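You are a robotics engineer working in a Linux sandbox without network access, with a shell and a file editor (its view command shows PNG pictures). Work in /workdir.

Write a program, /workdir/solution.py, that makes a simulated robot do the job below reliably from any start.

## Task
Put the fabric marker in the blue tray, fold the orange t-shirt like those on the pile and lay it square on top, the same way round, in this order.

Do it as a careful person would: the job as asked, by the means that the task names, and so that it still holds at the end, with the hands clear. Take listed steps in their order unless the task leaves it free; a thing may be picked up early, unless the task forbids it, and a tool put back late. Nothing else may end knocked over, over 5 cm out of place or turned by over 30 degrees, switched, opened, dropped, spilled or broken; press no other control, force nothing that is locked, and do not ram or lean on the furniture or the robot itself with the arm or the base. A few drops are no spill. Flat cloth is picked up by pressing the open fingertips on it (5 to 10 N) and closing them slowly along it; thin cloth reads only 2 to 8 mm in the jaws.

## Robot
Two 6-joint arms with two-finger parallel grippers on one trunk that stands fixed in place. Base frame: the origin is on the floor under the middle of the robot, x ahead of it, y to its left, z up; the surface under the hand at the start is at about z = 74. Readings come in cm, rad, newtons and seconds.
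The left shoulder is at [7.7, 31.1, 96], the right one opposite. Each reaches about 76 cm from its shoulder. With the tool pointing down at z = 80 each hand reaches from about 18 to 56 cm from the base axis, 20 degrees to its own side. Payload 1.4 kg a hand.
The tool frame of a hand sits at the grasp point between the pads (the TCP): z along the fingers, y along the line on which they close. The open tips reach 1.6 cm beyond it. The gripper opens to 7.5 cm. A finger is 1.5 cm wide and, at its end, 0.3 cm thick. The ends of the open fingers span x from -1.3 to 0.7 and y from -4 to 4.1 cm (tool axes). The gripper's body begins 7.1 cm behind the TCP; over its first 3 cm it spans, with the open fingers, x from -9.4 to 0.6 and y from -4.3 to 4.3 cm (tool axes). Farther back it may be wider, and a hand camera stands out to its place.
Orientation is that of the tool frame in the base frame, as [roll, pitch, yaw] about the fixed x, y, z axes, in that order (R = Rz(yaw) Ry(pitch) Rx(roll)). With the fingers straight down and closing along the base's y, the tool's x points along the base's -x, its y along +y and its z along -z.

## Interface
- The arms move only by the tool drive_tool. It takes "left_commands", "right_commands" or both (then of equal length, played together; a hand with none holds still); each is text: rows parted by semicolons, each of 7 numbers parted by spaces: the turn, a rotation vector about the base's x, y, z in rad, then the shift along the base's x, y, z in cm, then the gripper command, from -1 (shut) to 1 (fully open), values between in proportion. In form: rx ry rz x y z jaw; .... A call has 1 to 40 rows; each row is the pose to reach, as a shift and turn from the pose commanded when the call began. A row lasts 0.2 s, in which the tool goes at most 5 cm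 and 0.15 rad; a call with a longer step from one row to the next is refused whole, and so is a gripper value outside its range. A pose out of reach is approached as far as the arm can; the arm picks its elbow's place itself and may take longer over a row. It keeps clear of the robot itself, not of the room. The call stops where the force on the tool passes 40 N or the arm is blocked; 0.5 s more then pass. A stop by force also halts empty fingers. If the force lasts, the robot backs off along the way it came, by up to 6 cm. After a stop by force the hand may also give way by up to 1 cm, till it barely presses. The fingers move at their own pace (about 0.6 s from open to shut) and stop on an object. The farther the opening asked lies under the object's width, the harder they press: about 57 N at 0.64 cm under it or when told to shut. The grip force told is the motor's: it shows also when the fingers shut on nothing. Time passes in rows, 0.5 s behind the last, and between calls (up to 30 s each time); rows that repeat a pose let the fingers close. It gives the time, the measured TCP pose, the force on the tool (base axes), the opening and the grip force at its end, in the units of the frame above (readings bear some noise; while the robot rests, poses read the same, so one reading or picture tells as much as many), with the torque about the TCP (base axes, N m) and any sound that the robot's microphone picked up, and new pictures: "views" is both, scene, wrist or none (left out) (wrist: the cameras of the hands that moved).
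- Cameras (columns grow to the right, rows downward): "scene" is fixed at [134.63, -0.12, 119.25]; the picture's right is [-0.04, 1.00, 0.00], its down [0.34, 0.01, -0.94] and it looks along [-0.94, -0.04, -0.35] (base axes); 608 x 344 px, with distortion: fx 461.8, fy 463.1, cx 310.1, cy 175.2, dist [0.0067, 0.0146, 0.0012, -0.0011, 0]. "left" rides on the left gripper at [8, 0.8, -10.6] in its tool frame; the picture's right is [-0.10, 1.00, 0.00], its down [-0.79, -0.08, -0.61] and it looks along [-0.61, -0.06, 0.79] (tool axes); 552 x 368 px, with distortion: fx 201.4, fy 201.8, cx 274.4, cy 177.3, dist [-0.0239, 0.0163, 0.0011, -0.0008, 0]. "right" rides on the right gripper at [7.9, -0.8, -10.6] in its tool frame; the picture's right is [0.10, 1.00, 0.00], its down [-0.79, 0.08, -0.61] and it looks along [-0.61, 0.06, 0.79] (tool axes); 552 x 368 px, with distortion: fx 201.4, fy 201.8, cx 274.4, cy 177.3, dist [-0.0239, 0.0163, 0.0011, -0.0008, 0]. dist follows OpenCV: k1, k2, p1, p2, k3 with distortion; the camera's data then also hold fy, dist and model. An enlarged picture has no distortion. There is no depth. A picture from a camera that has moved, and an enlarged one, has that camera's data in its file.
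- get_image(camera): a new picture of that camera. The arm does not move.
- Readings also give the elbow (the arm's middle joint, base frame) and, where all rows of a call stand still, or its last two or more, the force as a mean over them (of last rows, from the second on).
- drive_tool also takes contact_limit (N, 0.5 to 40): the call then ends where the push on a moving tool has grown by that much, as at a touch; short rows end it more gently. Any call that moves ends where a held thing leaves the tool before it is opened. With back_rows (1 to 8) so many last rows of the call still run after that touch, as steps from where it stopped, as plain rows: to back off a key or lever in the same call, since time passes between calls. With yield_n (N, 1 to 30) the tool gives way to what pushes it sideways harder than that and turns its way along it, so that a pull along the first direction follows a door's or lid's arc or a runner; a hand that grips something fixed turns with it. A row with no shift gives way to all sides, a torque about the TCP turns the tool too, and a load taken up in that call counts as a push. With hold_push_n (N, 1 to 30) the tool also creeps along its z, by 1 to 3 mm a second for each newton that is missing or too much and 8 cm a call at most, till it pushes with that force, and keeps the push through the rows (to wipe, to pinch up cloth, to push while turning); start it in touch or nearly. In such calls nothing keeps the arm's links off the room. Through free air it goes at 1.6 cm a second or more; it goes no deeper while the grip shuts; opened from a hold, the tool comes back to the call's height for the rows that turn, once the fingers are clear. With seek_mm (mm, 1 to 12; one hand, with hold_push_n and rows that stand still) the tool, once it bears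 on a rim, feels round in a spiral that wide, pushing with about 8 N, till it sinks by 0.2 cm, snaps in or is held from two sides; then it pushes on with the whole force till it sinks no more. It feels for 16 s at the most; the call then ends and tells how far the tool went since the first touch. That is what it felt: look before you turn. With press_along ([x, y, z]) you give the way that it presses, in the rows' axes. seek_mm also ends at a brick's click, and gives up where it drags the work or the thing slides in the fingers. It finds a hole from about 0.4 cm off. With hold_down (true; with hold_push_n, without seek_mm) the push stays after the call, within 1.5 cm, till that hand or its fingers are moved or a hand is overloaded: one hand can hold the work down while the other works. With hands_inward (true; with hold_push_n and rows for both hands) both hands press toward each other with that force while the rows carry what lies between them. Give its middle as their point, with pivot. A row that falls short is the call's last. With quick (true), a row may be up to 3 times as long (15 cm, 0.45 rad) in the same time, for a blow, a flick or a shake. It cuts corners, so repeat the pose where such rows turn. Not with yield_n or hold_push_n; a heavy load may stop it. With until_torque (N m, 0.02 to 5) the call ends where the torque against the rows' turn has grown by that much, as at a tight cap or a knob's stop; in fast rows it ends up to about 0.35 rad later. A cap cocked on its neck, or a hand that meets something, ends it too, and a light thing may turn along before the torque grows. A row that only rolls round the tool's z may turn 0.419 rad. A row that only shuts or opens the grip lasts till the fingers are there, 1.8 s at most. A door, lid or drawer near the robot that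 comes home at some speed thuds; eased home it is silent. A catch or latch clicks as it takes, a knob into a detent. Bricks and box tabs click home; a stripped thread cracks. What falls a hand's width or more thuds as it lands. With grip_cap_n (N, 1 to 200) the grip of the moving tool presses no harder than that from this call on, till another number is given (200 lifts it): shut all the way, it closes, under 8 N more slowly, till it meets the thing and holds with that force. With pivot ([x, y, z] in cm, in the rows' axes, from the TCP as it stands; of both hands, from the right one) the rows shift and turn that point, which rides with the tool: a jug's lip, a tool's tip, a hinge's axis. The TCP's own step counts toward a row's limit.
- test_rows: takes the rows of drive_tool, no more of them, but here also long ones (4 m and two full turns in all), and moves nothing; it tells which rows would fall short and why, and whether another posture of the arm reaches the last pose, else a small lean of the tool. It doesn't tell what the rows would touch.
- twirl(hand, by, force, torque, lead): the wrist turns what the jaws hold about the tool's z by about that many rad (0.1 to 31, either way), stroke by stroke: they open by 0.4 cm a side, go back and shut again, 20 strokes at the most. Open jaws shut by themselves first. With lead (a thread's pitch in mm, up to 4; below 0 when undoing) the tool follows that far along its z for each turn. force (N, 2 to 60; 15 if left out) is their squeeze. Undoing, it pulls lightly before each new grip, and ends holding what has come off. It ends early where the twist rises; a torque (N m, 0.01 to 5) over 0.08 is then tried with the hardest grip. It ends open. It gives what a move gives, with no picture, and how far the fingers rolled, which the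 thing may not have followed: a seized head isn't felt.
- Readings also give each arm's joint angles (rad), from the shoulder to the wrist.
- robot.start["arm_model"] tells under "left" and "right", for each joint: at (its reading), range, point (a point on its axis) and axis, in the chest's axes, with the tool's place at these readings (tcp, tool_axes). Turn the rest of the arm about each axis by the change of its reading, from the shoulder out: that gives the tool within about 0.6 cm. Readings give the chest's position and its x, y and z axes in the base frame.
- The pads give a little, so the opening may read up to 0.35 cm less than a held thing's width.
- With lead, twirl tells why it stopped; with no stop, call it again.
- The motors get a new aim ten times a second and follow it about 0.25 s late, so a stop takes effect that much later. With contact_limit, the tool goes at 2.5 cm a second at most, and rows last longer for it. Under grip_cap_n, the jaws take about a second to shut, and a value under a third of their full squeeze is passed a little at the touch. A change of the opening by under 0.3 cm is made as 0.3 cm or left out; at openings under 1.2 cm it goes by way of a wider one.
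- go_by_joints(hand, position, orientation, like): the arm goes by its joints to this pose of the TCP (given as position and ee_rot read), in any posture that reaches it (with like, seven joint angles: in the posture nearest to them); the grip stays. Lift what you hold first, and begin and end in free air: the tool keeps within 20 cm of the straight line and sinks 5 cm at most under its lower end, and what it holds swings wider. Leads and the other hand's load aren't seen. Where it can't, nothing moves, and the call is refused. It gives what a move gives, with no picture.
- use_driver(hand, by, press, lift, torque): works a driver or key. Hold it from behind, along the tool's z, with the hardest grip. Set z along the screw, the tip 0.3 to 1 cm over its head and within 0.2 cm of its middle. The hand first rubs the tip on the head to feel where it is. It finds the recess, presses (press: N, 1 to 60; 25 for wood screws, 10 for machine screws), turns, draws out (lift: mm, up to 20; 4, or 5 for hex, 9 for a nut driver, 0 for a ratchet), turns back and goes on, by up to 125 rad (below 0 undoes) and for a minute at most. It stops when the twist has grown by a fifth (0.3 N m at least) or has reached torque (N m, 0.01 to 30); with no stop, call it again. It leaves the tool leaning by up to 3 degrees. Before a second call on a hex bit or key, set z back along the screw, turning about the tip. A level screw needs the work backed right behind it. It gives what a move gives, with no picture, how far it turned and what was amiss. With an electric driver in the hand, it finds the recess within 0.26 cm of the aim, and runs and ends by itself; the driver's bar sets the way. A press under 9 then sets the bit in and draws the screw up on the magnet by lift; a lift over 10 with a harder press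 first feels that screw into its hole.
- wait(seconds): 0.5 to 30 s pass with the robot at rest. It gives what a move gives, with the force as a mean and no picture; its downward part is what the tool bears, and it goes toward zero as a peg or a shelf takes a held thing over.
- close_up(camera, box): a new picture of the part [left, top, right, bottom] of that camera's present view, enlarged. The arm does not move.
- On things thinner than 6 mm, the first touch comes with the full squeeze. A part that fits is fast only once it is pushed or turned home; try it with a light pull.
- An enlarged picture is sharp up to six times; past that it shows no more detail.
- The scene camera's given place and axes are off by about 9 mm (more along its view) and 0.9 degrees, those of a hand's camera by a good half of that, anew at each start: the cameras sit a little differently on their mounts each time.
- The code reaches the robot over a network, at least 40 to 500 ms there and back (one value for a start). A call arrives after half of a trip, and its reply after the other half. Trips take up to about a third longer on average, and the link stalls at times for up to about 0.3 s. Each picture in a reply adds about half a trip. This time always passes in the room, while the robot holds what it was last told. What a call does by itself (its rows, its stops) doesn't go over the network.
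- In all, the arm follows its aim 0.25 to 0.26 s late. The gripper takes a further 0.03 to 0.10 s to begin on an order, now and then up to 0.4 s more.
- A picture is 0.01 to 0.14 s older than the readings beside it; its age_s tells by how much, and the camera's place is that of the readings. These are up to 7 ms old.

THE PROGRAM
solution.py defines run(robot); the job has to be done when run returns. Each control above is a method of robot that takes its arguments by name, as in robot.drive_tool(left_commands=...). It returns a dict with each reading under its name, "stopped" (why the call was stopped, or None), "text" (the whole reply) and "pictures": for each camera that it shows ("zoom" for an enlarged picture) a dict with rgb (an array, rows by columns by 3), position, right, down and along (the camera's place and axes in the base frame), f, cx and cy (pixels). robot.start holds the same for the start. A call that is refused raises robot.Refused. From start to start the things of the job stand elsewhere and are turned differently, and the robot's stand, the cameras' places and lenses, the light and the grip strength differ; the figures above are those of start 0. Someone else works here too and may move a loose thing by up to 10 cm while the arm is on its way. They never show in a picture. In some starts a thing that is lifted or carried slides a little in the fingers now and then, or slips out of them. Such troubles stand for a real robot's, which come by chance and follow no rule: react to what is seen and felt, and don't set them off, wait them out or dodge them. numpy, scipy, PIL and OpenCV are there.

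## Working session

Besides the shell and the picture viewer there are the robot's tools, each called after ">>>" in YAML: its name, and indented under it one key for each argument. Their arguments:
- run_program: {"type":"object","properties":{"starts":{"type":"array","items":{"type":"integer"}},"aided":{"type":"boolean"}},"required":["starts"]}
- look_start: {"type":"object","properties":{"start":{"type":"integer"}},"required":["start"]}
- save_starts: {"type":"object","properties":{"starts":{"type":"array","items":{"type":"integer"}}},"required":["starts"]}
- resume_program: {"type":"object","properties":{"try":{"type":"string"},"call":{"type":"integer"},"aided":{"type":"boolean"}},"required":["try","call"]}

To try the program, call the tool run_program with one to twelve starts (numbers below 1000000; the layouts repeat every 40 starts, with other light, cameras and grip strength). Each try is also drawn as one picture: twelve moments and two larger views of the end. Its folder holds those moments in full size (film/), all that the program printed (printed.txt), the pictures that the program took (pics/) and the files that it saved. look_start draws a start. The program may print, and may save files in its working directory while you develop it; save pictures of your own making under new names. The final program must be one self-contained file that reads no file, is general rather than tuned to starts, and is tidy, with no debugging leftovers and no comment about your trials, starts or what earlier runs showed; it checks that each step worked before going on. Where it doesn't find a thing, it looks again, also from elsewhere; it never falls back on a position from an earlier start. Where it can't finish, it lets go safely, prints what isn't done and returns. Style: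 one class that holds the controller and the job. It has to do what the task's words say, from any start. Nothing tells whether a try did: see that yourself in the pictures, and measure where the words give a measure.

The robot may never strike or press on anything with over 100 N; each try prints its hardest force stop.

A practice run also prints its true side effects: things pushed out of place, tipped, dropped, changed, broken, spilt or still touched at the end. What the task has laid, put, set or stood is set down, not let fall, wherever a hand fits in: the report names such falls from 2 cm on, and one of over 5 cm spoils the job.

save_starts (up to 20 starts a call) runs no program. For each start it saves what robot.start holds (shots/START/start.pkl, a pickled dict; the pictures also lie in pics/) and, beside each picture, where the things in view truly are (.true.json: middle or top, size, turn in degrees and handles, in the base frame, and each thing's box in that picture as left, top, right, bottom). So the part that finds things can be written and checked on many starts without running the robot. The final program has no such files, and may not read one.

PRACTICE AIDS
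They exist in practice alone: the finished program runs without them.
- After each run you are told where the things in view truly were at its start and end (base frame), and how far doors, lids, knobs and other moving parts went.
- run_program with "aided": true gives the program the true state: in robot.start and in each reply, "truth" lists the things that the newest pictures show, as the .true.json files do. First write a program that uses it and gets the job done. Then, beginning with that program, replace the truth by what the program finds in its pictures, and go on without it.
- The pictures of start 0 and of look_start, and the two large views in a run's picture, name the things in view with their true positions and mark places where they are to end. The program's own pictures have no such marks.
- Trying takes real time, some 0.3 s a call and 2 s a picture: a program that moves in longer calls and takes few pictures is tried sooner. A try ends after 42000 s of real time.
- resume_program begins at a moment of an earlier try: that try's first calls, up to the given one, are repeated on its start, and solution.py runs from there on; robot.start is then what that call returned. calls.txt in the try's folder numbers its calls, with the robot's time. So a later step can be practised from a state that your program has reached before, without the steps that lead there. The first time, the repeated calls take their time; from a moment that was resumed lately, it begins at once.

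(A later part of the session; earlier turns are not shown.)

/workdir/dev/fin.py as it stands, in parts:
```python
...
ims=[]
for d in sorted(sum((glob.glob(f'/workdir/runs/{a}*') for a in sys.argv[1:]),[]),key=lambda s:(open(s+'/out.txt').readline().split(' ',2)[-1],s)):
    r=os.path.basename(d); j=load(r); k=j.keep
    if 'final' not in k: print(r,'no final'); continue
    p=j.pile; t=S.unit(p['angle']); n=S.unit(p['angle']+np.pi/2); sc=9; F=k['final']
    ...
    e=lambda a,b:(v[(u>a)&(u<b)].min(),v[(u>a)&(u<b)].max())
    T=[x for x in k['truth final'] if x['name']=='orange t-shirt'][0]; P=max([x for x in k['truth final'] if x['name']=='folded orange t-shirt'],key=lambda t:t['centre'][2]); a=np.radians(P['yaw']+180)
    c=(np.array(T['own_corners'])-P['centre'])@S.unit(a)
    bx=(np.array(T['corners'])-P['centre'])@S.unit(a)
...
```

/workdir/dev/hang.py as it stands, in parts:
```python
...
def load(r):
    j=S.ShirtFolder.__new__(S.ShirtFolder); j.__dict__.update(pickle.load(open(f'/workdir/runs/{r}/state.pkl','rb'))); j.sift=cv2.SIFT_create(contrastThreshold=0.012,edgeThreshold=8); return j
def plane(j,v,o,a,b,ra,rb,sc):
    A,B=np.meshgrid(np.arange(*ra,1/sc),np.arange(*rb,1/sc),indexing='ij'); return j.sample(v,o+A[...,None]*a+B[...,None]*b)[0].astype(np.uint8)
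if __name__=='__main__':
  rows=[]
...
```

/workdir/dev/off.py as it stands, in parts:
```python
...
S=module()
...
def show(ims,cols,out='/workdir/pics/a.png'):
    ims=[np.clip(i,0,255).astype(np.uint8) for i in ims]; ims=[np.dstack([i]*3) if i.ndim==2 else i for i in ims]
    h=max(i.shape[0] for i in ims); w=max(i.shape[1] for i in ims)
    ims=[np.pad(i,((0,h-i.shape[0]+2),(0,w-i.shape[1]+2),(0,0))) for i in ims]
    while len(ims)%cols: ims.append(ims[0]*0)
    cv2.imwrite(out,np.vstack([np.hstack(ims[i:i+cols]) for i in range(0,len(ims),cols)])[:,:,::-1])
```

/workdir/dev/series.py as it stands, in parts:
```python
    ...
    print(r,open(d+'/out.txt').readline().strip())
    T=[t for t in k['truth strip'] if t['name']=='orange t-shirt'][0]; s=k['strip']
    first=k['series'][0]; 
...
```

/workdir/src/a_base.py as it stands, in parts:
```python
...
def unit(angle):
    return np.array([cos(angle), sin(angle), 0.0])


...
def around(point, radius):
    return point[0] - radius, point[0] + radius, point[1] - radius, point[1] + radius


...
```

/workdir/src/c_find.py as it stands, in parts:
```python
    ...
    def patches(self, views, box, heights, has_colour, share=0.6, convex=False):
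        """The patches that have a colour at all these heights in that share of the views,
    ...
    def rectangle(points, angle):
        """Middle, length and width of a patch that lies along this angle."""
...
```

```bash
cd /workdir/dev; export OMP_NUM_THREADS=1 OPENBLAS_NUM_THREADS=1; cat > pbtab.py <<'E'
"""pbtab.py prefix...: outline metrics of dev runs with their parameters, and main effects"""
from hang import *
from off import show
import glob,os
def one(d):
    c='/tmp/p_'+os.path.basename(d)+'.pkl'
    if os.path.exists(c): return pickle.load(open(c,'rb'))
    r=os.path.basename(d); j=load(r); k=j.keep; var=eval(open(d+'/out.txt').readline().split(' ',2)[-1]) or {}
    if 'final' not in k: return r,var,None,None
    p=j.pile; t=S.unit(p['angle']); n=S.unit(p['angle']+np.pi/2); sc=9; F=k['final']
    pts=j.patches(F[:2],S.around(p['middle'],20),[p['middle'][2]+1.2],S.is_orange,0.85)[0]; u=(pts-p['middle'])@t; v=(pts-p['middle'])@n
    e=lambda a,b:(v[(u>a)&(u<b)].min(),v[(u>a)&(u<b)].max())
    T=[x for x in k['truth final'] if x['name']=='orange t-shirt'][0]; P=max([x for x in k['truth final'] if x['name']=='folded orange t-shirt'],key=lambda t:t['centre'][2]); a=np.radians(P['yaw']+180)
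    c4=(np.array(T['own_corners'])-P['centre'])@S.unit(a); s=k['strip']; w=[np.ptp(s['v'][abs(s['u']-x)<.5]) for x in (2,21,37)]
    TS=[x for x in k['truth strip'] if x['name']=='orange t-shirt'][0]; cs=(np.array(TS['own_corners'])-s['hem'])@S.unit(s['angle']+np.pi/2)
    m=dict(wh=w[0],wm=w[1],wc=w[2],sL=cs[0],sR=-cs[1],u0=u.min(),u1=u.max(),farR=-e(0,14)[0],farL=e(0,14)[1],farW=np.ptp(e(0,14)),hemL=c4[0],hemR=-c4[1],top=T['top_z']-80)
    b=plane(j,F[0],p['middle']+S.UP*1.6+t*.5,t,n,(-16,16),(-14,14),sc); cv2.rectangle(b,(int((14-9.45)*sc),int((16-11.45)*sc)),(int((14+9.45)*sc),int((16+11.45)*sc)),(0,255,0),1)
    cv2.putText(b,r,(4,16),0,.5,(255,255,0),1); pickle.dump((r,var,m,b),open(c,'wb')); return r,var,m,b
if __name__=='__main__':
    R=[one(d) for d in sorted(sum((glob.glob(f'/workdir/runs/{a}*') for a in sys.argv[1:] if a[0]!='-'),[]))]
    last=[a for a in sys.argv[1:] if a[0]!='-'][-1]; R=[x for x in R if x[2] or print(x[0],'no final',x[1])]
    print(' '*9,' '.join(a.rjust(5) for a in R[0][2]),'|',' '.join(a[:5].rjust(5) for a in R[-1][1]))
    for r,var,m,b in R:
        if r.startswith(last): print(r[:3],r[9:].ljust(5),' '.join('%5.1f'%x for x in m.values()),'|',' '.join('%5s'%x for x in var.values()))
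    G=[x for x in R if '-'+x[0][9:] not in sys.argv]
    Y=np.array([list(x[2].values()) for x in G]); print('mean'.ljust(9),' '.join('%5.1f'%x for x in Y.mean(0))); print('sd'.ljust(9),' '.join('%5.1f'%x for x in Y.std(0)))
    for f in R[-1][1]:
        X=np.array([x[1].get(f,np.nan) for x in G],float); ok=~np.isnan(X); hi=X>np.nanmean(X)
        if f not in('SHIFT','START') and np.ptp(X[ok])>0: print(f[:9].ljust(9),' '.join('%+5.1f'%x for x in Y[hi&ok].mean(0)-Y[~hi&ok].mean(0)))
    show([x[3] for x in R if x[0].startswith(last)],6)
E
python3 pbtab.py 039; sed -n '/look_at_strip/,$p' ../runs/039_start203/out.txt | cut -c1-230 | head -32
```

```text
             wh    wm    wc    sL    sR    u0    u1  farR  farL  farW  hemL  hemR   top | SLOW1 SLOW2 SHIFT SMOOT START   TOE GRIP_ CROSS  BEND STRIP
039 200    18.4  17.9  17.5   2.8   2.5 -10.8  12.6   9.1  10.1  19.3   5.8   2.5   3.8 |   1.8   1.8   0.3   4.0   2.9  0.25   3.5   1.4  1.35   1.0
039 201    16.6  16.3  14.9   7.5   2.9 -10.8  12.8  10.5  10.2  20.6   5.5  10.0   3.7 |   1.0   1.8   0.3   5.5   3.4   0.0   3.5   1.4   1.7   1.0
039 202    16.1  16.1  15.9   0.4   2.0 -11.1  12.8  11.0   8.6  19.6   0.9   5.2   4.6 |   1.8   1.0   0.6   5.5   3.4  0.25   2.7   1.4   1.7   1.8
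039 203    17.0  18.8  20.2   2.1   1.3 -10.8  11.0  10.3  12.5  22.8   7.4   6.9   6.3 |   1.0   1.8   0.3   4.0   2.9  0.25   3.5   0.7   1.7   1.8
039 204    18.2  17.5  16.6   2.6   3.4 -11.0  12.5   9.8   9.7  19.5   4.6   6.2   4.2 |   1.0   1.0   0.6   5.5   3.4   0.0   3.5   1.4  1.35   1.8
039 205    16.8  16.8  15.8   1.7   1.0 -10.7  12.9   8.4  10.5  19.0   3.9   2.0   4.0 |   1.0   1.0   0.6   4.0   2.9  0.25   2.7   1.4   1.7   1.0
039 206    18.0  16.8  16.3   0.7   3.2 -11.3  11.6   8.6   9.9  18.4   4.8   3.6   3.9 |   1.8   1.0   0.6   4.0   2.9   0.0   3.5   0.7   1.7   1.8
039 207    18.4  16.8  16.6   2.6   2.0 -11.2  13.2  11.9  10.6  22.5   8.6   5.8   4.3 |   1.8   1.8   0.3   4.0   2.9   0.0   2.7   1.4  1.35   1.8
039 208    17.9  16.6  15.9   2.3   1.0 -11.1  11.9  10.5   9.5  20.0   5.2   8.0   4.0 |   1.8   1.8   0.3   5.5   3.4   0.0   2.7   0.7   1.7   1.0
039 209    18.2  17.3  16.5   3.0   3.8 -11.2  12.9  10.6  10.5  21.1   8.0   6.5   3.6 |   1.0   1.8   0.3   5.5   3.4  0.25   2.7   0.7  1.35   1.8
039 210    16.3  17.2  16.3   2.4   1.6 -11.2  11.8   9.2   9.2  18.4   3.5   3.3   3.8 |   1.8   1.0   0.6   5.5   3.4  0.25   3.5   0.7  1.35   1.0
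039 211    16.8  17.4  16.8   1.9   1.2 -11.1  12.6   9.4   9.9  19.3   5.6   4.2   3.7 |   1.0   1.0   0.6   4.0   2.9   0.0   2.7   0.7  1.35   1.0
mean       17.4  17.1  16.6   2.5   2.2 -11.0  12.4   9.9  10.1  20.0   5.3   5.3   4.2
sd          0.8   0.7   1.2   1.7   1.0   0.2   0.6   1.0   0.9   1.4   2.0   2.3   0.7
SLOW1      +0.2  -0.4  -0.4  -1.3  -0.2  -0.2  -0.1  +0.2  -0.9  -0.7  -1.0  -1.2  -0.2
SLOW2      +0.7  +0.3  +0.6  +1.8  +0.2  +0.1  +0.0  +1.1  +0.9  +2.0  +2.9  +2.6  +0.2
SMOOTHING  -0.3  -0.6  -1.2  +1.1  +0.6  -0.1  +0.2  +0.7  -1.0  -0.3  -1.4  +2.3  -0.4
TOE        -0.5  +0.5  +0.8  -0.9  -0.3  +0.1  -0.1  -0.3  +0.3  -0.1  -0.8  -1.9  +0.4
GRIP_INSE  +0.1  +0.6  +0.7  +1.0  +0.6  +0.1  -0.7  -0.7  +0.3  -0.4  -0.1  +0.1  +0.3
CROSS      +0.1  -0.4  -0.8  +0.8  +0.3  +0.2  +0.8  +0.3  -0.3  +0.1  -0.9  -0.1  -0.1
BEND       -0.7  -0.5  -0.2  -0.1  -0.5  +0.1  -0.4  -0.1  +0.2  +0.1  -1.4  +1.2  +0.5
STRIP_STR  +0.5  +0.2  +0.8  -1.2  +0.9  -0.1  -0.1  +0.8  +0.4  +1.2  +0.8  +0.7  +0.6
look_at_strip:1266 t=151.4 real=2025 | l [31.2 15.4 97. ] d[ 0.9 -0.3 1. ] a2 w7.42 Fz-1 | r [ 32.1 -23.4 97.6] d[ 0. 0. -0.] a2 w7.42 Fz-2
  > sight right 0.1
look_at_strip:1269 t=158.5 real=2044 | l [31.1 15.4 97.1] d[ 0.8 -0.3 1.1] a2 w7.42 Fz-0 | r [ 52.4 -10.1 96.3] d[0.2 0.2 0.3] a12 w7.42 Fz-1
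  > sight left 0.2
  > sight right 0.1
  > evenly folded strip {'hem': [27.81, -11.34, 74.45], 'angle': 0.77, 'length': 43.08, 'width': 19.7}
  > edges [(2, -7.5, 9.5), (10, -8.3, 8.4), (21, -9.5, 9.2), (30, -9.7, 9.9), (38, -10.1, 10.2)]
fold_onto_pile:1289 t=164.7 real=2064 | l [37.7 8.3 83.5] d[ 0.3 -0.4 0.6] a2 w4.92 Fz0 | r [48.1 -2.6 82.7] d[-0.3 -0. -0.2] a0 w4.92 Fz1
pinch:1152 t=166.1 real=2068 | l [39.1 7. 77.7] d[ 0.4 -0.3 0.8] a2 w4.92 Fz1 | r [46.9 -0.9 77. ] d[-0.1 0.2 0.1] a1 w4.92 Fz1
press:1146 t=176.3 real=2493 | l [38.5 7.7 74.3] d[-0.2 0.4 -0.3] a1 w0.49 Fz9 | r [46.9 -1.2 74.4] d[-0.1 -0.1 -0.1] a0 w0.76 Fz10
pinch:1159 t=178.1 real=2570 | l [38.7 7.6 75.2] d[-0.1 0.3 -0.3] a2 w0.49 Fz-1 | r [47.1 -1. 75.6] d[0.1 0.1 0.1] a0 w0.73 Fz0
fold_onto_pile:1294 t=182.8 real=2729 | l [38.7 7.9 99.4] d[ 0.6 -0.1 0.5] a2 w0.49 Fz-2 | r [47.1 -1.5 98.5] d[-0.5 0.3 -0.4] a15 w0.73 Fz-0
fold_onto_pile:1302 t=187.2 real=2877 | l [ 44.7 -25.4 103.7] d[ 0.1 -0.1 0.9] a19 w0.46 Fz-1 | r [ 44.6 -38.1 102.9] d[-0.1 0.7 0.2] a15 w0.69 Fz-1
fold_onto_pile:1304 t=194.5 real=3070 | l [ 27. -26.6 84.6] d[ 0.8 -1. 2.4] a5 w0.46 Fz1 | r [ 26.1 -38.3 82.2] d[-0.2 0.9 -0. ] a2 w0.69 Fz1
fold_onto_pile:1308 t=196.8 real=3151 | l [ 23.1 -26.3 82.2] d[ 0.9 -0.6 0.4] a6 w0.46 Fz0 | r [ 22.6 -39. 81.8] d[ 0.3 0.2 -0. ] a3 w0.69 Fz0
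let_go:1178 t=198.8 real=3202 | l [ 23.5 -25.1 89.7] d[-0.1 0.5 -1.1] a2 w2.15 Fz-2 | r [ 23.9 -39.3 90.9] d[ 0.2 -0.1 0.1] a1 w2.21 Fz-1
look_at_pile:1314 t=204.3 real=3214 | l [27.5 44.8 99.7] d[ 0.5 -0.2 0.7] a10 w7.46 Fz-0 | r [ 28.3 -38.8 99. ] d[ 0.2 -0.4 -0. ] a0 w7.49 Fz-1
look_at_pile:1319 t=206.5 real=3218 | r [ 31.2 -29.6 102.9] d[ 0.1 -0.2 -0.1] a12 w7.49 Fz-2
  > sight right 0.1
look_at_pile:1319 t=213.0 real=3232 | r [ 29.9 -30.7 101. ] d[-0.2 -0.3 -0. ] a11 w7.49 Fz0
  > sight right 0.1
look_at_pile:1321 t=217.1 real=3241 | r [ 27. -45.3 102.9] d[ 0. -0.3 -0.1] a9 w7.49 Fz-2
rise:1089 t=220.7 real=3250 | r [ 27.2 -45.2 112.9] d[ 0.2 -0.2 -0.1] a32 w7.49 Fz-1
  > sight right 0.1
rise:1092 t=224.6 real=3258 | r [ 27. -45.3 99. ] d[-0. -0.3 -0. ] a0 w7.49 Fz-1
```

View /workdir/pics/a.png

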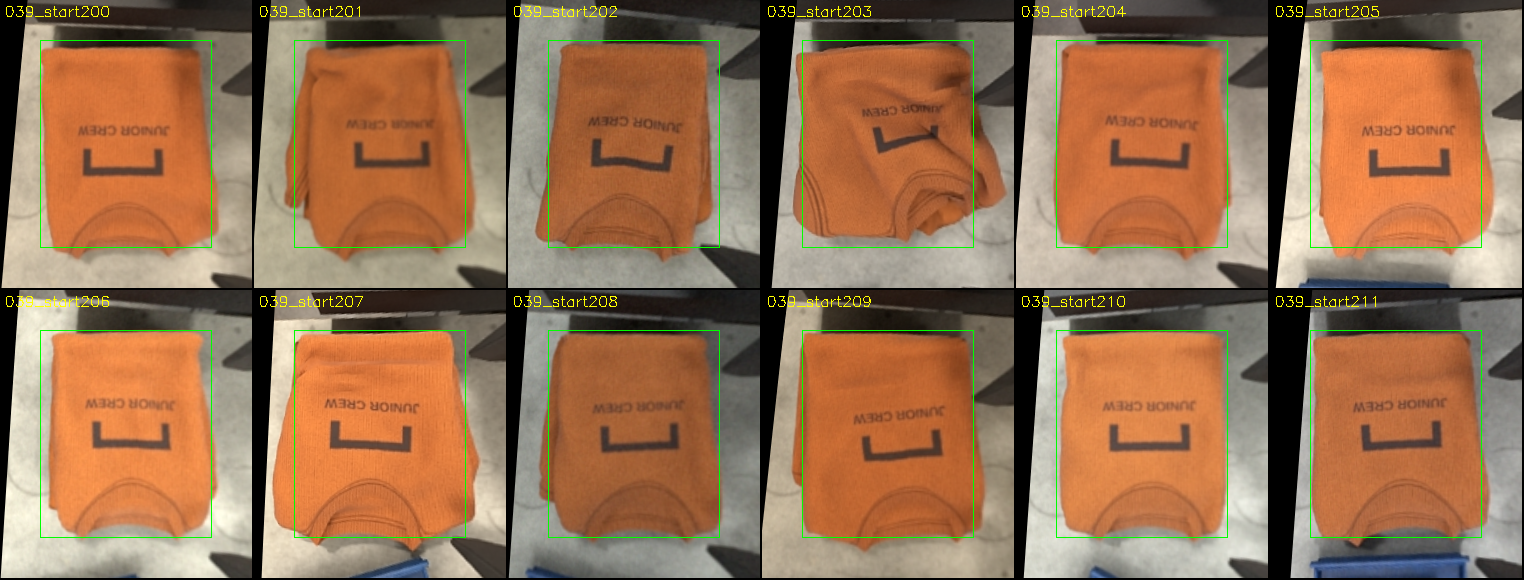

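```bash
cd /workdir; ls; wc -l src/*.py; cat dev/mkpb.py
```

```text
__pycache__
dev
out.txt
pics
runs
shots
solution.py
src
start0
  355 src/a_base.py
  356 src/b_see.py
  237 src/c_find.py
  182 src/d_marker.py
  225 src/e_fold.py
   44 src/f_run.py
 1399 total
"""mkpb.py : dev build whose fold takes parameters from VAR, keyed by the start's readings"""
import pickle,sys,glob,numpy as np
def build(variants,extra=''):
    src=''.join(open(f).read() for f in sorted(glob.glob('/workdir/src/*.py')))
    def sub(a,b):
        nonlocal src
        assert src.count(a)==1,a
        src=src.replace(a,b)
    sub('    PRESS = 8.5 ','    SLOW1=SLOW2=1.0; TOE=0.0; START=2.9; CROSS=0.7; SHIFT=0.8\n    PRESS = 8.5 ')
    sub('for t in eased(14)])','for t in eased(int(14*self.SLOW1))])')
    sub('self.FOLD_ANGLE) for t in eased(12)])','self.FOLD_ANGLE) for t in eased(int(12*self.SLOW1))])')
    sub('for t in eased(13)])','for t in eased(int(13*self.SLOW1))])')
    sub('/ 2 - 0.7\n        edges','/ 2 - self.CROSS\n        edges')
    sub('stretch=self.STRIP_STRETCH):','stretch=self.STRIP_STRETCH, toe=0.0):')
    sub('tool(angle + yaws[hand], pitches[hand])) for hand in HANDS}\n\n        grips','tool(angle + yaws[hand], pitches[hand]+toe*self.TOE)) for hand in HANDS}\n\n        grips')
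    sub('* t, strip["angle"]) for t in eased(11)])','* t, strip["angle"], toe=t) for t in eased(int(11*self.SLOW2))])')
    sub('/ 2 + 2.9) + leftward * 0.8','/ 2 + self.START) + leftward * self.SHIFT')
    sub('turned * min(1, 1.3 * t))','turned * min(1, 1.3 * t), toe=1)')
    sub('''pile["angle"]) for t in eased(4)]
                   + [pair(''','''pile["angle"], toe=1) for t in eased(int(4*self.SLOW2))]
                   + [pair(low,pile["angle"],toe=1)]*(3*(self.SLOW2>1)) + [pair(''')
    sub('''pile["angle"], roll * t)
                      for t in eased(12)])''','''pile["angle"], roll * t, toe=np.clip((0.8-t)/0.35,0,1))
                      for t in eased(int(12*self.SLOW2))])''')
    keys={}
    for k in variants:
        st=pickle.load(open(f'/workdir/shots/{k}/start.pkl','rb')); keys[k]=[*st['left_position'],*st['right_position'],*st['pictures']['scene']['position']]
    tail=f"\nKEYS={ {k:[float(x) for x in v] for k,v in keys.items()} }\nVAR={variants}\n"+'''def which(robot):
    s=robot.start; v=np.array([*s["left_position"],*s["right_position"],*s["pictures"]["scene"]["position"]])
    return min(KEYS,key=lambda k:np.abs(v-KEYS[k]).sum())
'''
    log=open('/workdir/dev/d_log.py').read().replace('SHOTS={3:24,6:14,7:17}','SHOTS={}')
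    open('/workdir/solution.py','w').write(src+log+extra+tail); compile(src+log+extra+tail,'s','exec')
def pb(starts,sign=1):
    g=np.array([1,1,-1,1,1,1,-1,-1,-1,1,-1]); M=np.array([np.roll(g,i) for i in range(11)]+[-np.ones(11,int)])*sign
    F=[(dict(SLOW1=1.0),dict(SLOW1=1.8)),(dict(SLOW2=1.0,SHIFT=0.6),dict(SLOW2=1.8,SHIFT=0.3)),(dict(SMOOTHING=4.0,START=2.9),dict(SMOOTHING=5.5,START=3.4)),
       (dict(TOE=0.0),dict(TOE=0.25)),(dict(GRIP_INSET=2.7),dict(GRIP_INSET=3.5)),(dict(CROSS=0.7),dict(CROSS=1.4)),(dict(BEND=1.35),dict(BEND=1.7)),(dict(STRIP_STRETCH=1.0),dict(STRIP_STRETCH=1.8))]
    return {k:{a:b for f,m in zip(F,row) for a,b in f[int(m>0)].items()} for k,row in zip(starts,M)}
if __name__=='__main__':
    a=int(sys.argv[1]); build(pb(list(range(a,a+12)),int(sys.argv[2])))
```

```bash
cd /workdir; cat src/e_fold.py
```

```text
    # ---------------------------------------------------------------- the shirt

    FOLD_PLACE, FOLD_ANGLE = np.array([42.8, 4.0, TABLE]), 0.7      # where both hands can fold the sides
    PRESS = 8.5                         # N on the cloth while the fingers close
    BEND = 1.45                         # what a fold adds to the width beyond its line
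    SIDE_STRETCH, STRIP_STRETCH = 1.7, 1.5      # the hands part by this much to keep the cloth taut
    HEM_DROP = 1.6                      # the hem is held lower by the cloth gathered in its grip
    GRIP_INSET = 3.3                    # from the strip's edges to the hands
    SMOOTHING = 4.0                     # the last of the way onto the pile, which draws the shirt flat

    def pinch(self, grips, widths, thickness):
        """Press the open fingertips on the cloth at each hand's (point, axes) and close them along it.
        A hand that gets less than its thickness has missed a layer and tries again."""
        def press(rows):
            return self.move(1.2, [row[2] for row in rows], **{
                hand: [(grips[hand][0] + UP * height, None, widths[hand] * part) for height, part, _ in rows]
                for hand in todo})

        todo, push = list(grips), self.PRESS
        for attempt in range(3):
            self.must_move(2.5, **{hand: [(grips[hand][0] + UP * 2.0, grips[hand][1], widths[hand])] for hand in todo})
            self.settle(*todo)
            shut = [(-0.3, 0.0, push), (-0.36, 0.0, push)]
            if not press([(height, 1.0, 0.0) for height in (1.4, 1.0, 0.65, 0.3, 0.0)]
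                         + [(0.0, 1.0, push * part) for part in (0.15, 0.35, 0.65, 1.0, 1.0)]
                         + [(-0.06 * k, 1 - 0.16 * k, push) for k in range(1, 5)] + shut):
                press(shut)
            self.must_move(1.2, **{hand: [(grips[hand][0] + UP * 0.6, None, None)] for hand in grips})
            todo = [hand for hand in todo if not (thickness[hand] if attempt < 2 else 0.08) < self.opening(hand) < 1.5]
            if not todo:
                return
            self.must_move(2.0, **{
                hand: [(None, None, widths[hand]), (None, None, None), (grips[hand][0] + UP * 2.5, None, None)]
                for hand in todo})
            push = min(push + 1.5, 10.0)
        raise Failed("the cloth could not be pinched")

    def carry(self, poses):
        """Take both hands through these pairs of poses and make sure that they still hold the cloth."""
        self.must_move(4.4, slack=3.0, **{hand: [(*pair[hand], 0.0) for pair in poses] for hand in HANDS})
        if min(self.opening(hand) for hand in HANDS) < 0.04:
            raise Failed("the shirt slipped out of a hand")

    def let_go(self, width, aside):
        """Open the hands a little and draw them out of the cloth, up and to one side."""
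        offsets = (UP * 0.2 + aside * 0.5, UP * 0.5 + aside * 0.7, UP * 3 + aside, UP * 9 + aside * 1.5)
        self.must_move(3.0, **{hand: [(self.goal[hand][0] + offset, None, width) for offset in offsets]
                               for hand in HANDS})

    def grip_fold_line(self, half, yaws, pitches):
        """Pinch the flat shirt at its shoulder and its hem, this far left of its middle, and lift it a little.
        Gives the distance between the grips, and the hands' poses."""
        widths, found_again = {"left": 3.2, "right": 3.8}, False
        for _ in range(4):
            shirt = self.shirt
            along, across = unit(shirt["angle"]), unit(shirt["angle"] + pi / 2)
            axes = {hand: tool(shirt["angle"] + yaws[hand], pitches[hand]) for hand in HANDS}
            line = shirt["hem"] + across * half
            shoulder = line + along * (shirt["u"][abs(shirt["v"] - half) < 0.4].max() - 2.0) + UP * 0.2
            hem = line + along * 2.4 + UP * 0.8
            self.must_move(left=[(shoulder + UP * 14, axes["left"], widths["left"]), (shoulder + UP * 9, None, None)],
                           right=[(hem + UP * 17 + along * 6 - across * 18, axes["right"], widths["right"]),
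                                  (hem + UP * 8 + along * 3 - across * 11, None, None)])
            if self.still_there(shirt, [self.look(hand) for hand in HANDS]) or found_again:
                break
            self.shirt = self.search("flat shirt", self.find_shirt)
            found_again = (np.linalg.norm(self.shirt["hem"] - shirt["hem"]) < 1
                           and abs(wrap(self.shirt["angle"] - shirt["angle"])) < 0.03)
        else:
            raise Failed("the shirt does not stay in one place")
        for _ in range(3):
            if not self.is_clear("right", hem - along * 0.8, axes["right"], self.PRESS + 3):
                hem = hem + along * 0.7
        self.must_move(2.5, left=[(shoulder + UP * 5, None, None), (shoulder + UP * 2, None, None)],
                       right=[(hem + UP * 2.5 + along - across * 4, None, None), (hem + UP * 2, None, None)])
        points = {"left": shoulder, "right": hem}
        self.pinch({hand: (points[hand], axes[hand]) for hand in HANDS}, widths, {"left": 0.08, "right": 0.27})
        lift = {"left": UP * 4.6, "right": UP * 4.2 - across * 2.5}
        poses = [{hand: (points[hand] + lift[hand] * part, axes[hand]) for hand in HANDS} for part in (0.5, 1.0)]
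        self.carry(poses)
        return np.linalg.norm(shoulder - hem), poses[-1]

    def fold_sides(self):
        """Lift the shirt by its left fold line and lay it to and fro, so that both sides end under its front."""
        yaws, pitches = {"left": 0.0, "right": -0.45}, {"left": 0.47, "right": -0.5}
        half = self.pile["width"] / 2 - self.BEND
        spacing, lifted = self.grip_fold_line(half, yaws, pitches)

        def pair(middle, angle, raised=1.0, laid=0.0):
            """Both hands' poses, with the shirt that far raised and that far laid down again."""
            along, across = unit(angle), unit(angle + pi / 2)
            drop = {"left": 0.0, "right": self.HEM_DROP * raised * (UP * (1 - laid) + across * laid)}
            pitch = {hand: pitches[hand] * (1 - raised) + (0.03 + 0.31 * SIDE[hand]) * raised for hand in HANDS}
            return {hand: (middle + along * SIDE[hand] * (spacing + self.SIDE_STRETCH * raised) / 2 - drop[hand],
                           turn(-along * 0.3 * laid) @ tool(angle + yaws[hand], pitch[hand])) for hand in HANDS}

        def over_place(sideways, height):
            return self.FOLD_PLACE + unit(self.FOLD_ANGLE + pi / 2) * sideways + UP * height

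        # From the top to the knee the hanging side is laid out; from there the front is drawn back over it.
        hang = self.shirt["half_span"] + half + 1.1
        knee = np.array([-12.0, 2 * half + 0.6])
        top = np.array([knee[0] + 1.15 * (hang - knee[1]), hang])
        end = np.array([half - 0.7, 1.3])
        begin = (lifted["left"][0] + lifted["right"][0]) / 2
        turned = atan2(*(lifted["left"][0] - lifted["right"][0])[1::-1]) - self.FOLD_ANGLE
        self.carry([pair(begin + (over_place(*top) - begin) * t, self.FOLD_ANGLE + turned * max(0, 1 - t) ** 1.6, t)
                    for t in eased(14)])
        self.carry([pair(over_place(*(top + (knee - top) * t)), self.FOLD_ANGLE) for t in eased(12)])
        self.carry([pair(over_place(*(knee + (end - knee) * t + 4.25 * t * (1 - t))), self.FOLD_ANGLE, 1.0, t)
                    for t in eased(13)])
        self.let_go(2.5, unit(self.FOLD_ANGLE + pi / 2))

    def find_strip(self, views):
        """The shirt with its sides folded under: its hem's middle, its angle and its measures."""
        found = self.patches(views, around(self.FOLD_PLACE, 30), [TABLE + CLOTH], is_orange)
        if not found or len(found[0]) < 500 * CELLS ** 2:
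            return None
        points = found[0]
        angle = self.mirror_axis(points, self.FOLD_ANGLE + np.arange(-0.3, 0.3, 0.005))[0]
        middle, length, width = self.rectangle(points, angle)
        hem = middle - unit(angle) * length / 2
        u, v = (points - hem) @ unit(angle), (points - hem) @ unit(angle + pi / 2)
        collar = np.percentile(u, 99.8)
        likeness = self.find_chest(views, hem + unit(angle) * (collar - 11) + UP * CLOTH, angle)[0]
        if abs(width - self.pile["width"]) > 5 or abs(collar - self.shirt["length"]) > 5 or likeness < 0.25:
            return None
        return {"points": points, "hem": hem, "angle": angle, "u": u, "v": v, "length": collar, "width": width}

    def look_at_strip(self):
        """See that the pile is where it was, and how the strip lies."""
        along, across = unit(self.FOLD_ANGLE), unit(self.FOLD_ANGLE + pi / 2)
        poses = {hand: [(self.FOLD_PLACE + across * 17 * SIDE[hand] - along * 2 + UP * 22,
                         tool(self.FOLD_ANGLE - SIDE[hand] * 1.4, 0.15), OPEN)] for hand in HANDS}
        self.must_move(left=poses["left"], right=[(self.pile["middle"] + [1, 9, 18], tool(-0.9, -0.25), OPEN)])
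        if not self.still_there(self.pile, [self.look("right")]):
            self.pile = self.search("pile", lambda seen: self.find_pile(seen, around(self.pile["middle"], 24)))
        self.must_move(**poses)
        views = [self.look(hand) for hand in HANDS] + [self.scene_view(around(self.FOLD_PLACE, 25), (TABLE, TABLE + 2))]
        return self.search("evenly folded strip", self.find_strip, views)

    def fold_onto_pile(self, strip):
        """Lift the strip by its middle, so that it hangs doubled, and lay it on the pile from the far edge."""
        pile = self.pile
        yaws, pitches = {"left": -pi / 2, "right": pi / 2 - 0.2}, {"left": 0.7, "right": 0.3}
        along, across = unit(strip["angle"]), unit(strip["angle"] + pi / 2)
        crease = strip["length"] / 2 - 0.7
        edges = strip["v"][abs(strip["u"] - crease) < 0.5]
        begin = strip["hem"] + along * crease + across * (edges.min() + edges.max()) / 2 + UP * CLOTH
        spacing = np.ptp(edges) - 2 * self.GRIP_INSET

        def pair(middle, angle, roll=0.0, stretch=self.STRIP_STRETCH):
            line = unit(angle + pi / 2)
            return {hand: (middle + line * SIDE[hand] * (spacing + stretch) / 2,
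                           turn(line * roll) @ tool(angle + yaws[hand], pitches[hand])) for hand in HANDS}

        grips, width = pair(begin, strip["angle"], stretch=0.0), 5.0
        self.must_move(**{hand: [(point + UP * 8 + across * SIDE[hand] * 2, axes, width)]
                          for hand, (point, axes) in grips.items()})
        self.pinch(grips, dict.fromkeys(HANDS, width), dict.fromkeys(HANDS, 0.42))
        hang = strip["length"] - crease + 0.3
        lifted = begin + UP * (hang + 1.5)
        self.carry([pair(begin + (lifted - begin) * t, strip["angle"]) for t in eased(11)])

        # The hanging ends touch down beyond the pile's collar edge and are drawn onto it at the last.
        toward, leftward, roll = unit(pile["angle"]), unit(pile["angle"] + pi / 2), 0.12
        top = pile["middle"] + toward * (pile["length"] / 2 + 2.9) + leftward * 0.8 + UP * (hang + 0.6)
        end = pile["middle"] - toward * (pile["length"] / 2 - 1.9) + UP * 2.2
        low, short = top - UP * self.SMOOTHING, end + toward * self.SMOOTHING + UP * 0.4
        turned = wrap(pile["angle"] - strip["angle"])
        self.carry([pair(lifted + (top - lifted) * [t, t, min(1, 2 * t)], strip["angle"] + turned * min(1, 1.3 * t))
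                    for t in eased(17)])
        self.carry([pair(top + (low - top) * t, pile["angle"]) for t in eased(4)]
                   + [pair(low + (short - low) * t + (UP - toward) * 2.83 * t * (1 - t), pile["angle"], roll * t)
                      for t in eased(12)])
        self.settle(*HANDS)
        self.carry([pair(short + (end - short) * t, pile["angle"], roll) for t in eased(6)])
        self.let_go(2.2, toward * 0.9)

    def look_at_pile(self):
        """Take the left hand away and look at the pile from above and from both sides."""
        middle, angle = self.pile["middle"], self.pile["angle"]
        self.must_move(left=[((30, 0, 100), tool(-1.0, 0.3), OPEN), self.rest_pose("left")],
                       right=[(np.r_[middle[:2] + [-3, -6], 99], tool(1.2, 0.1), OPEN)])
        views = []
        for ahead, aside, height, yaw, pitch in ((0, 3, 103, 1.45, -0.22), (-1, 2, 101, -1.3, -0.3)):
            tip = np.r_[middle[:2], height] + unit(angle) * ahead + unit(angle + pi / 2) * aside
            self.must_move(right=[(tip, tool(angle + yaw, pitch), OPEN)])
            views.append(self.look("right"))
        self.must_move(right=[((27, -45, 103), tool(-0.3), OPEN)])
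        return views + [self.scene_view(around(middle, 16), (TABLE, middle[2] + 5))]

    def pile_fault(self, views):
        """What is wrong with the way the shirt lies on the pile, if anything."""
        pile = self.pile
        middle, angle = pile["middle"], pile["angle"]
        top = self.height_of(views, middle, angle, (8, 7), middle[2] + np.arange(-1, 6, 0.25))[0]
        likeness, offset = self.find_chest(views, np.r_[middle[:2], top], angle)
        found = self.patches(views[:-1], around(middle, 20), [middle[2] + 1.2], is_orange, 0.85)
        if top < middle[2] + 1 or not found:
            return "the shirt is not seen on the pile"
        if likeness < 0.45 or abs(offset[1]) > 2.5:
            return "the collar is not in the middle on top"
        reach = abs((found[0] - middle) @ turn(UP * angle))[:, :2].max(axis=0)
        overhang = (reach - np.array([pile["length"], pile["width"]]) / 2 - PILE_FRINGE).max()
        return f"the shirt overhangs the pile by {overhang:.1f} cm" if overhang > 2.5 else None

    def fold_shirt(self):
        """Fold the shirt onto the pile. After a mishap, go on if it still lies flat or as a strip."""
        strip = None
        for _ in range(3):
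            try:
                if strip is None:
                    self.fold_sides()
                    strip = self.look_at_strip()
                return self.fold_onto_pile(strip)
            except Failed as trouble:
                self.withdraw()
                views = self.tour(self.look) + self.scene_views()
                strip, flat = self.find_strip(views), self.find_shirt(views)
                if not (strip or flat):
                    raise Failed(f"{trouble}, and the shirt no longer lies smooth")
                self.shirt = flat or self.shirt
        raise Failed("three attempts at folding failed")
```

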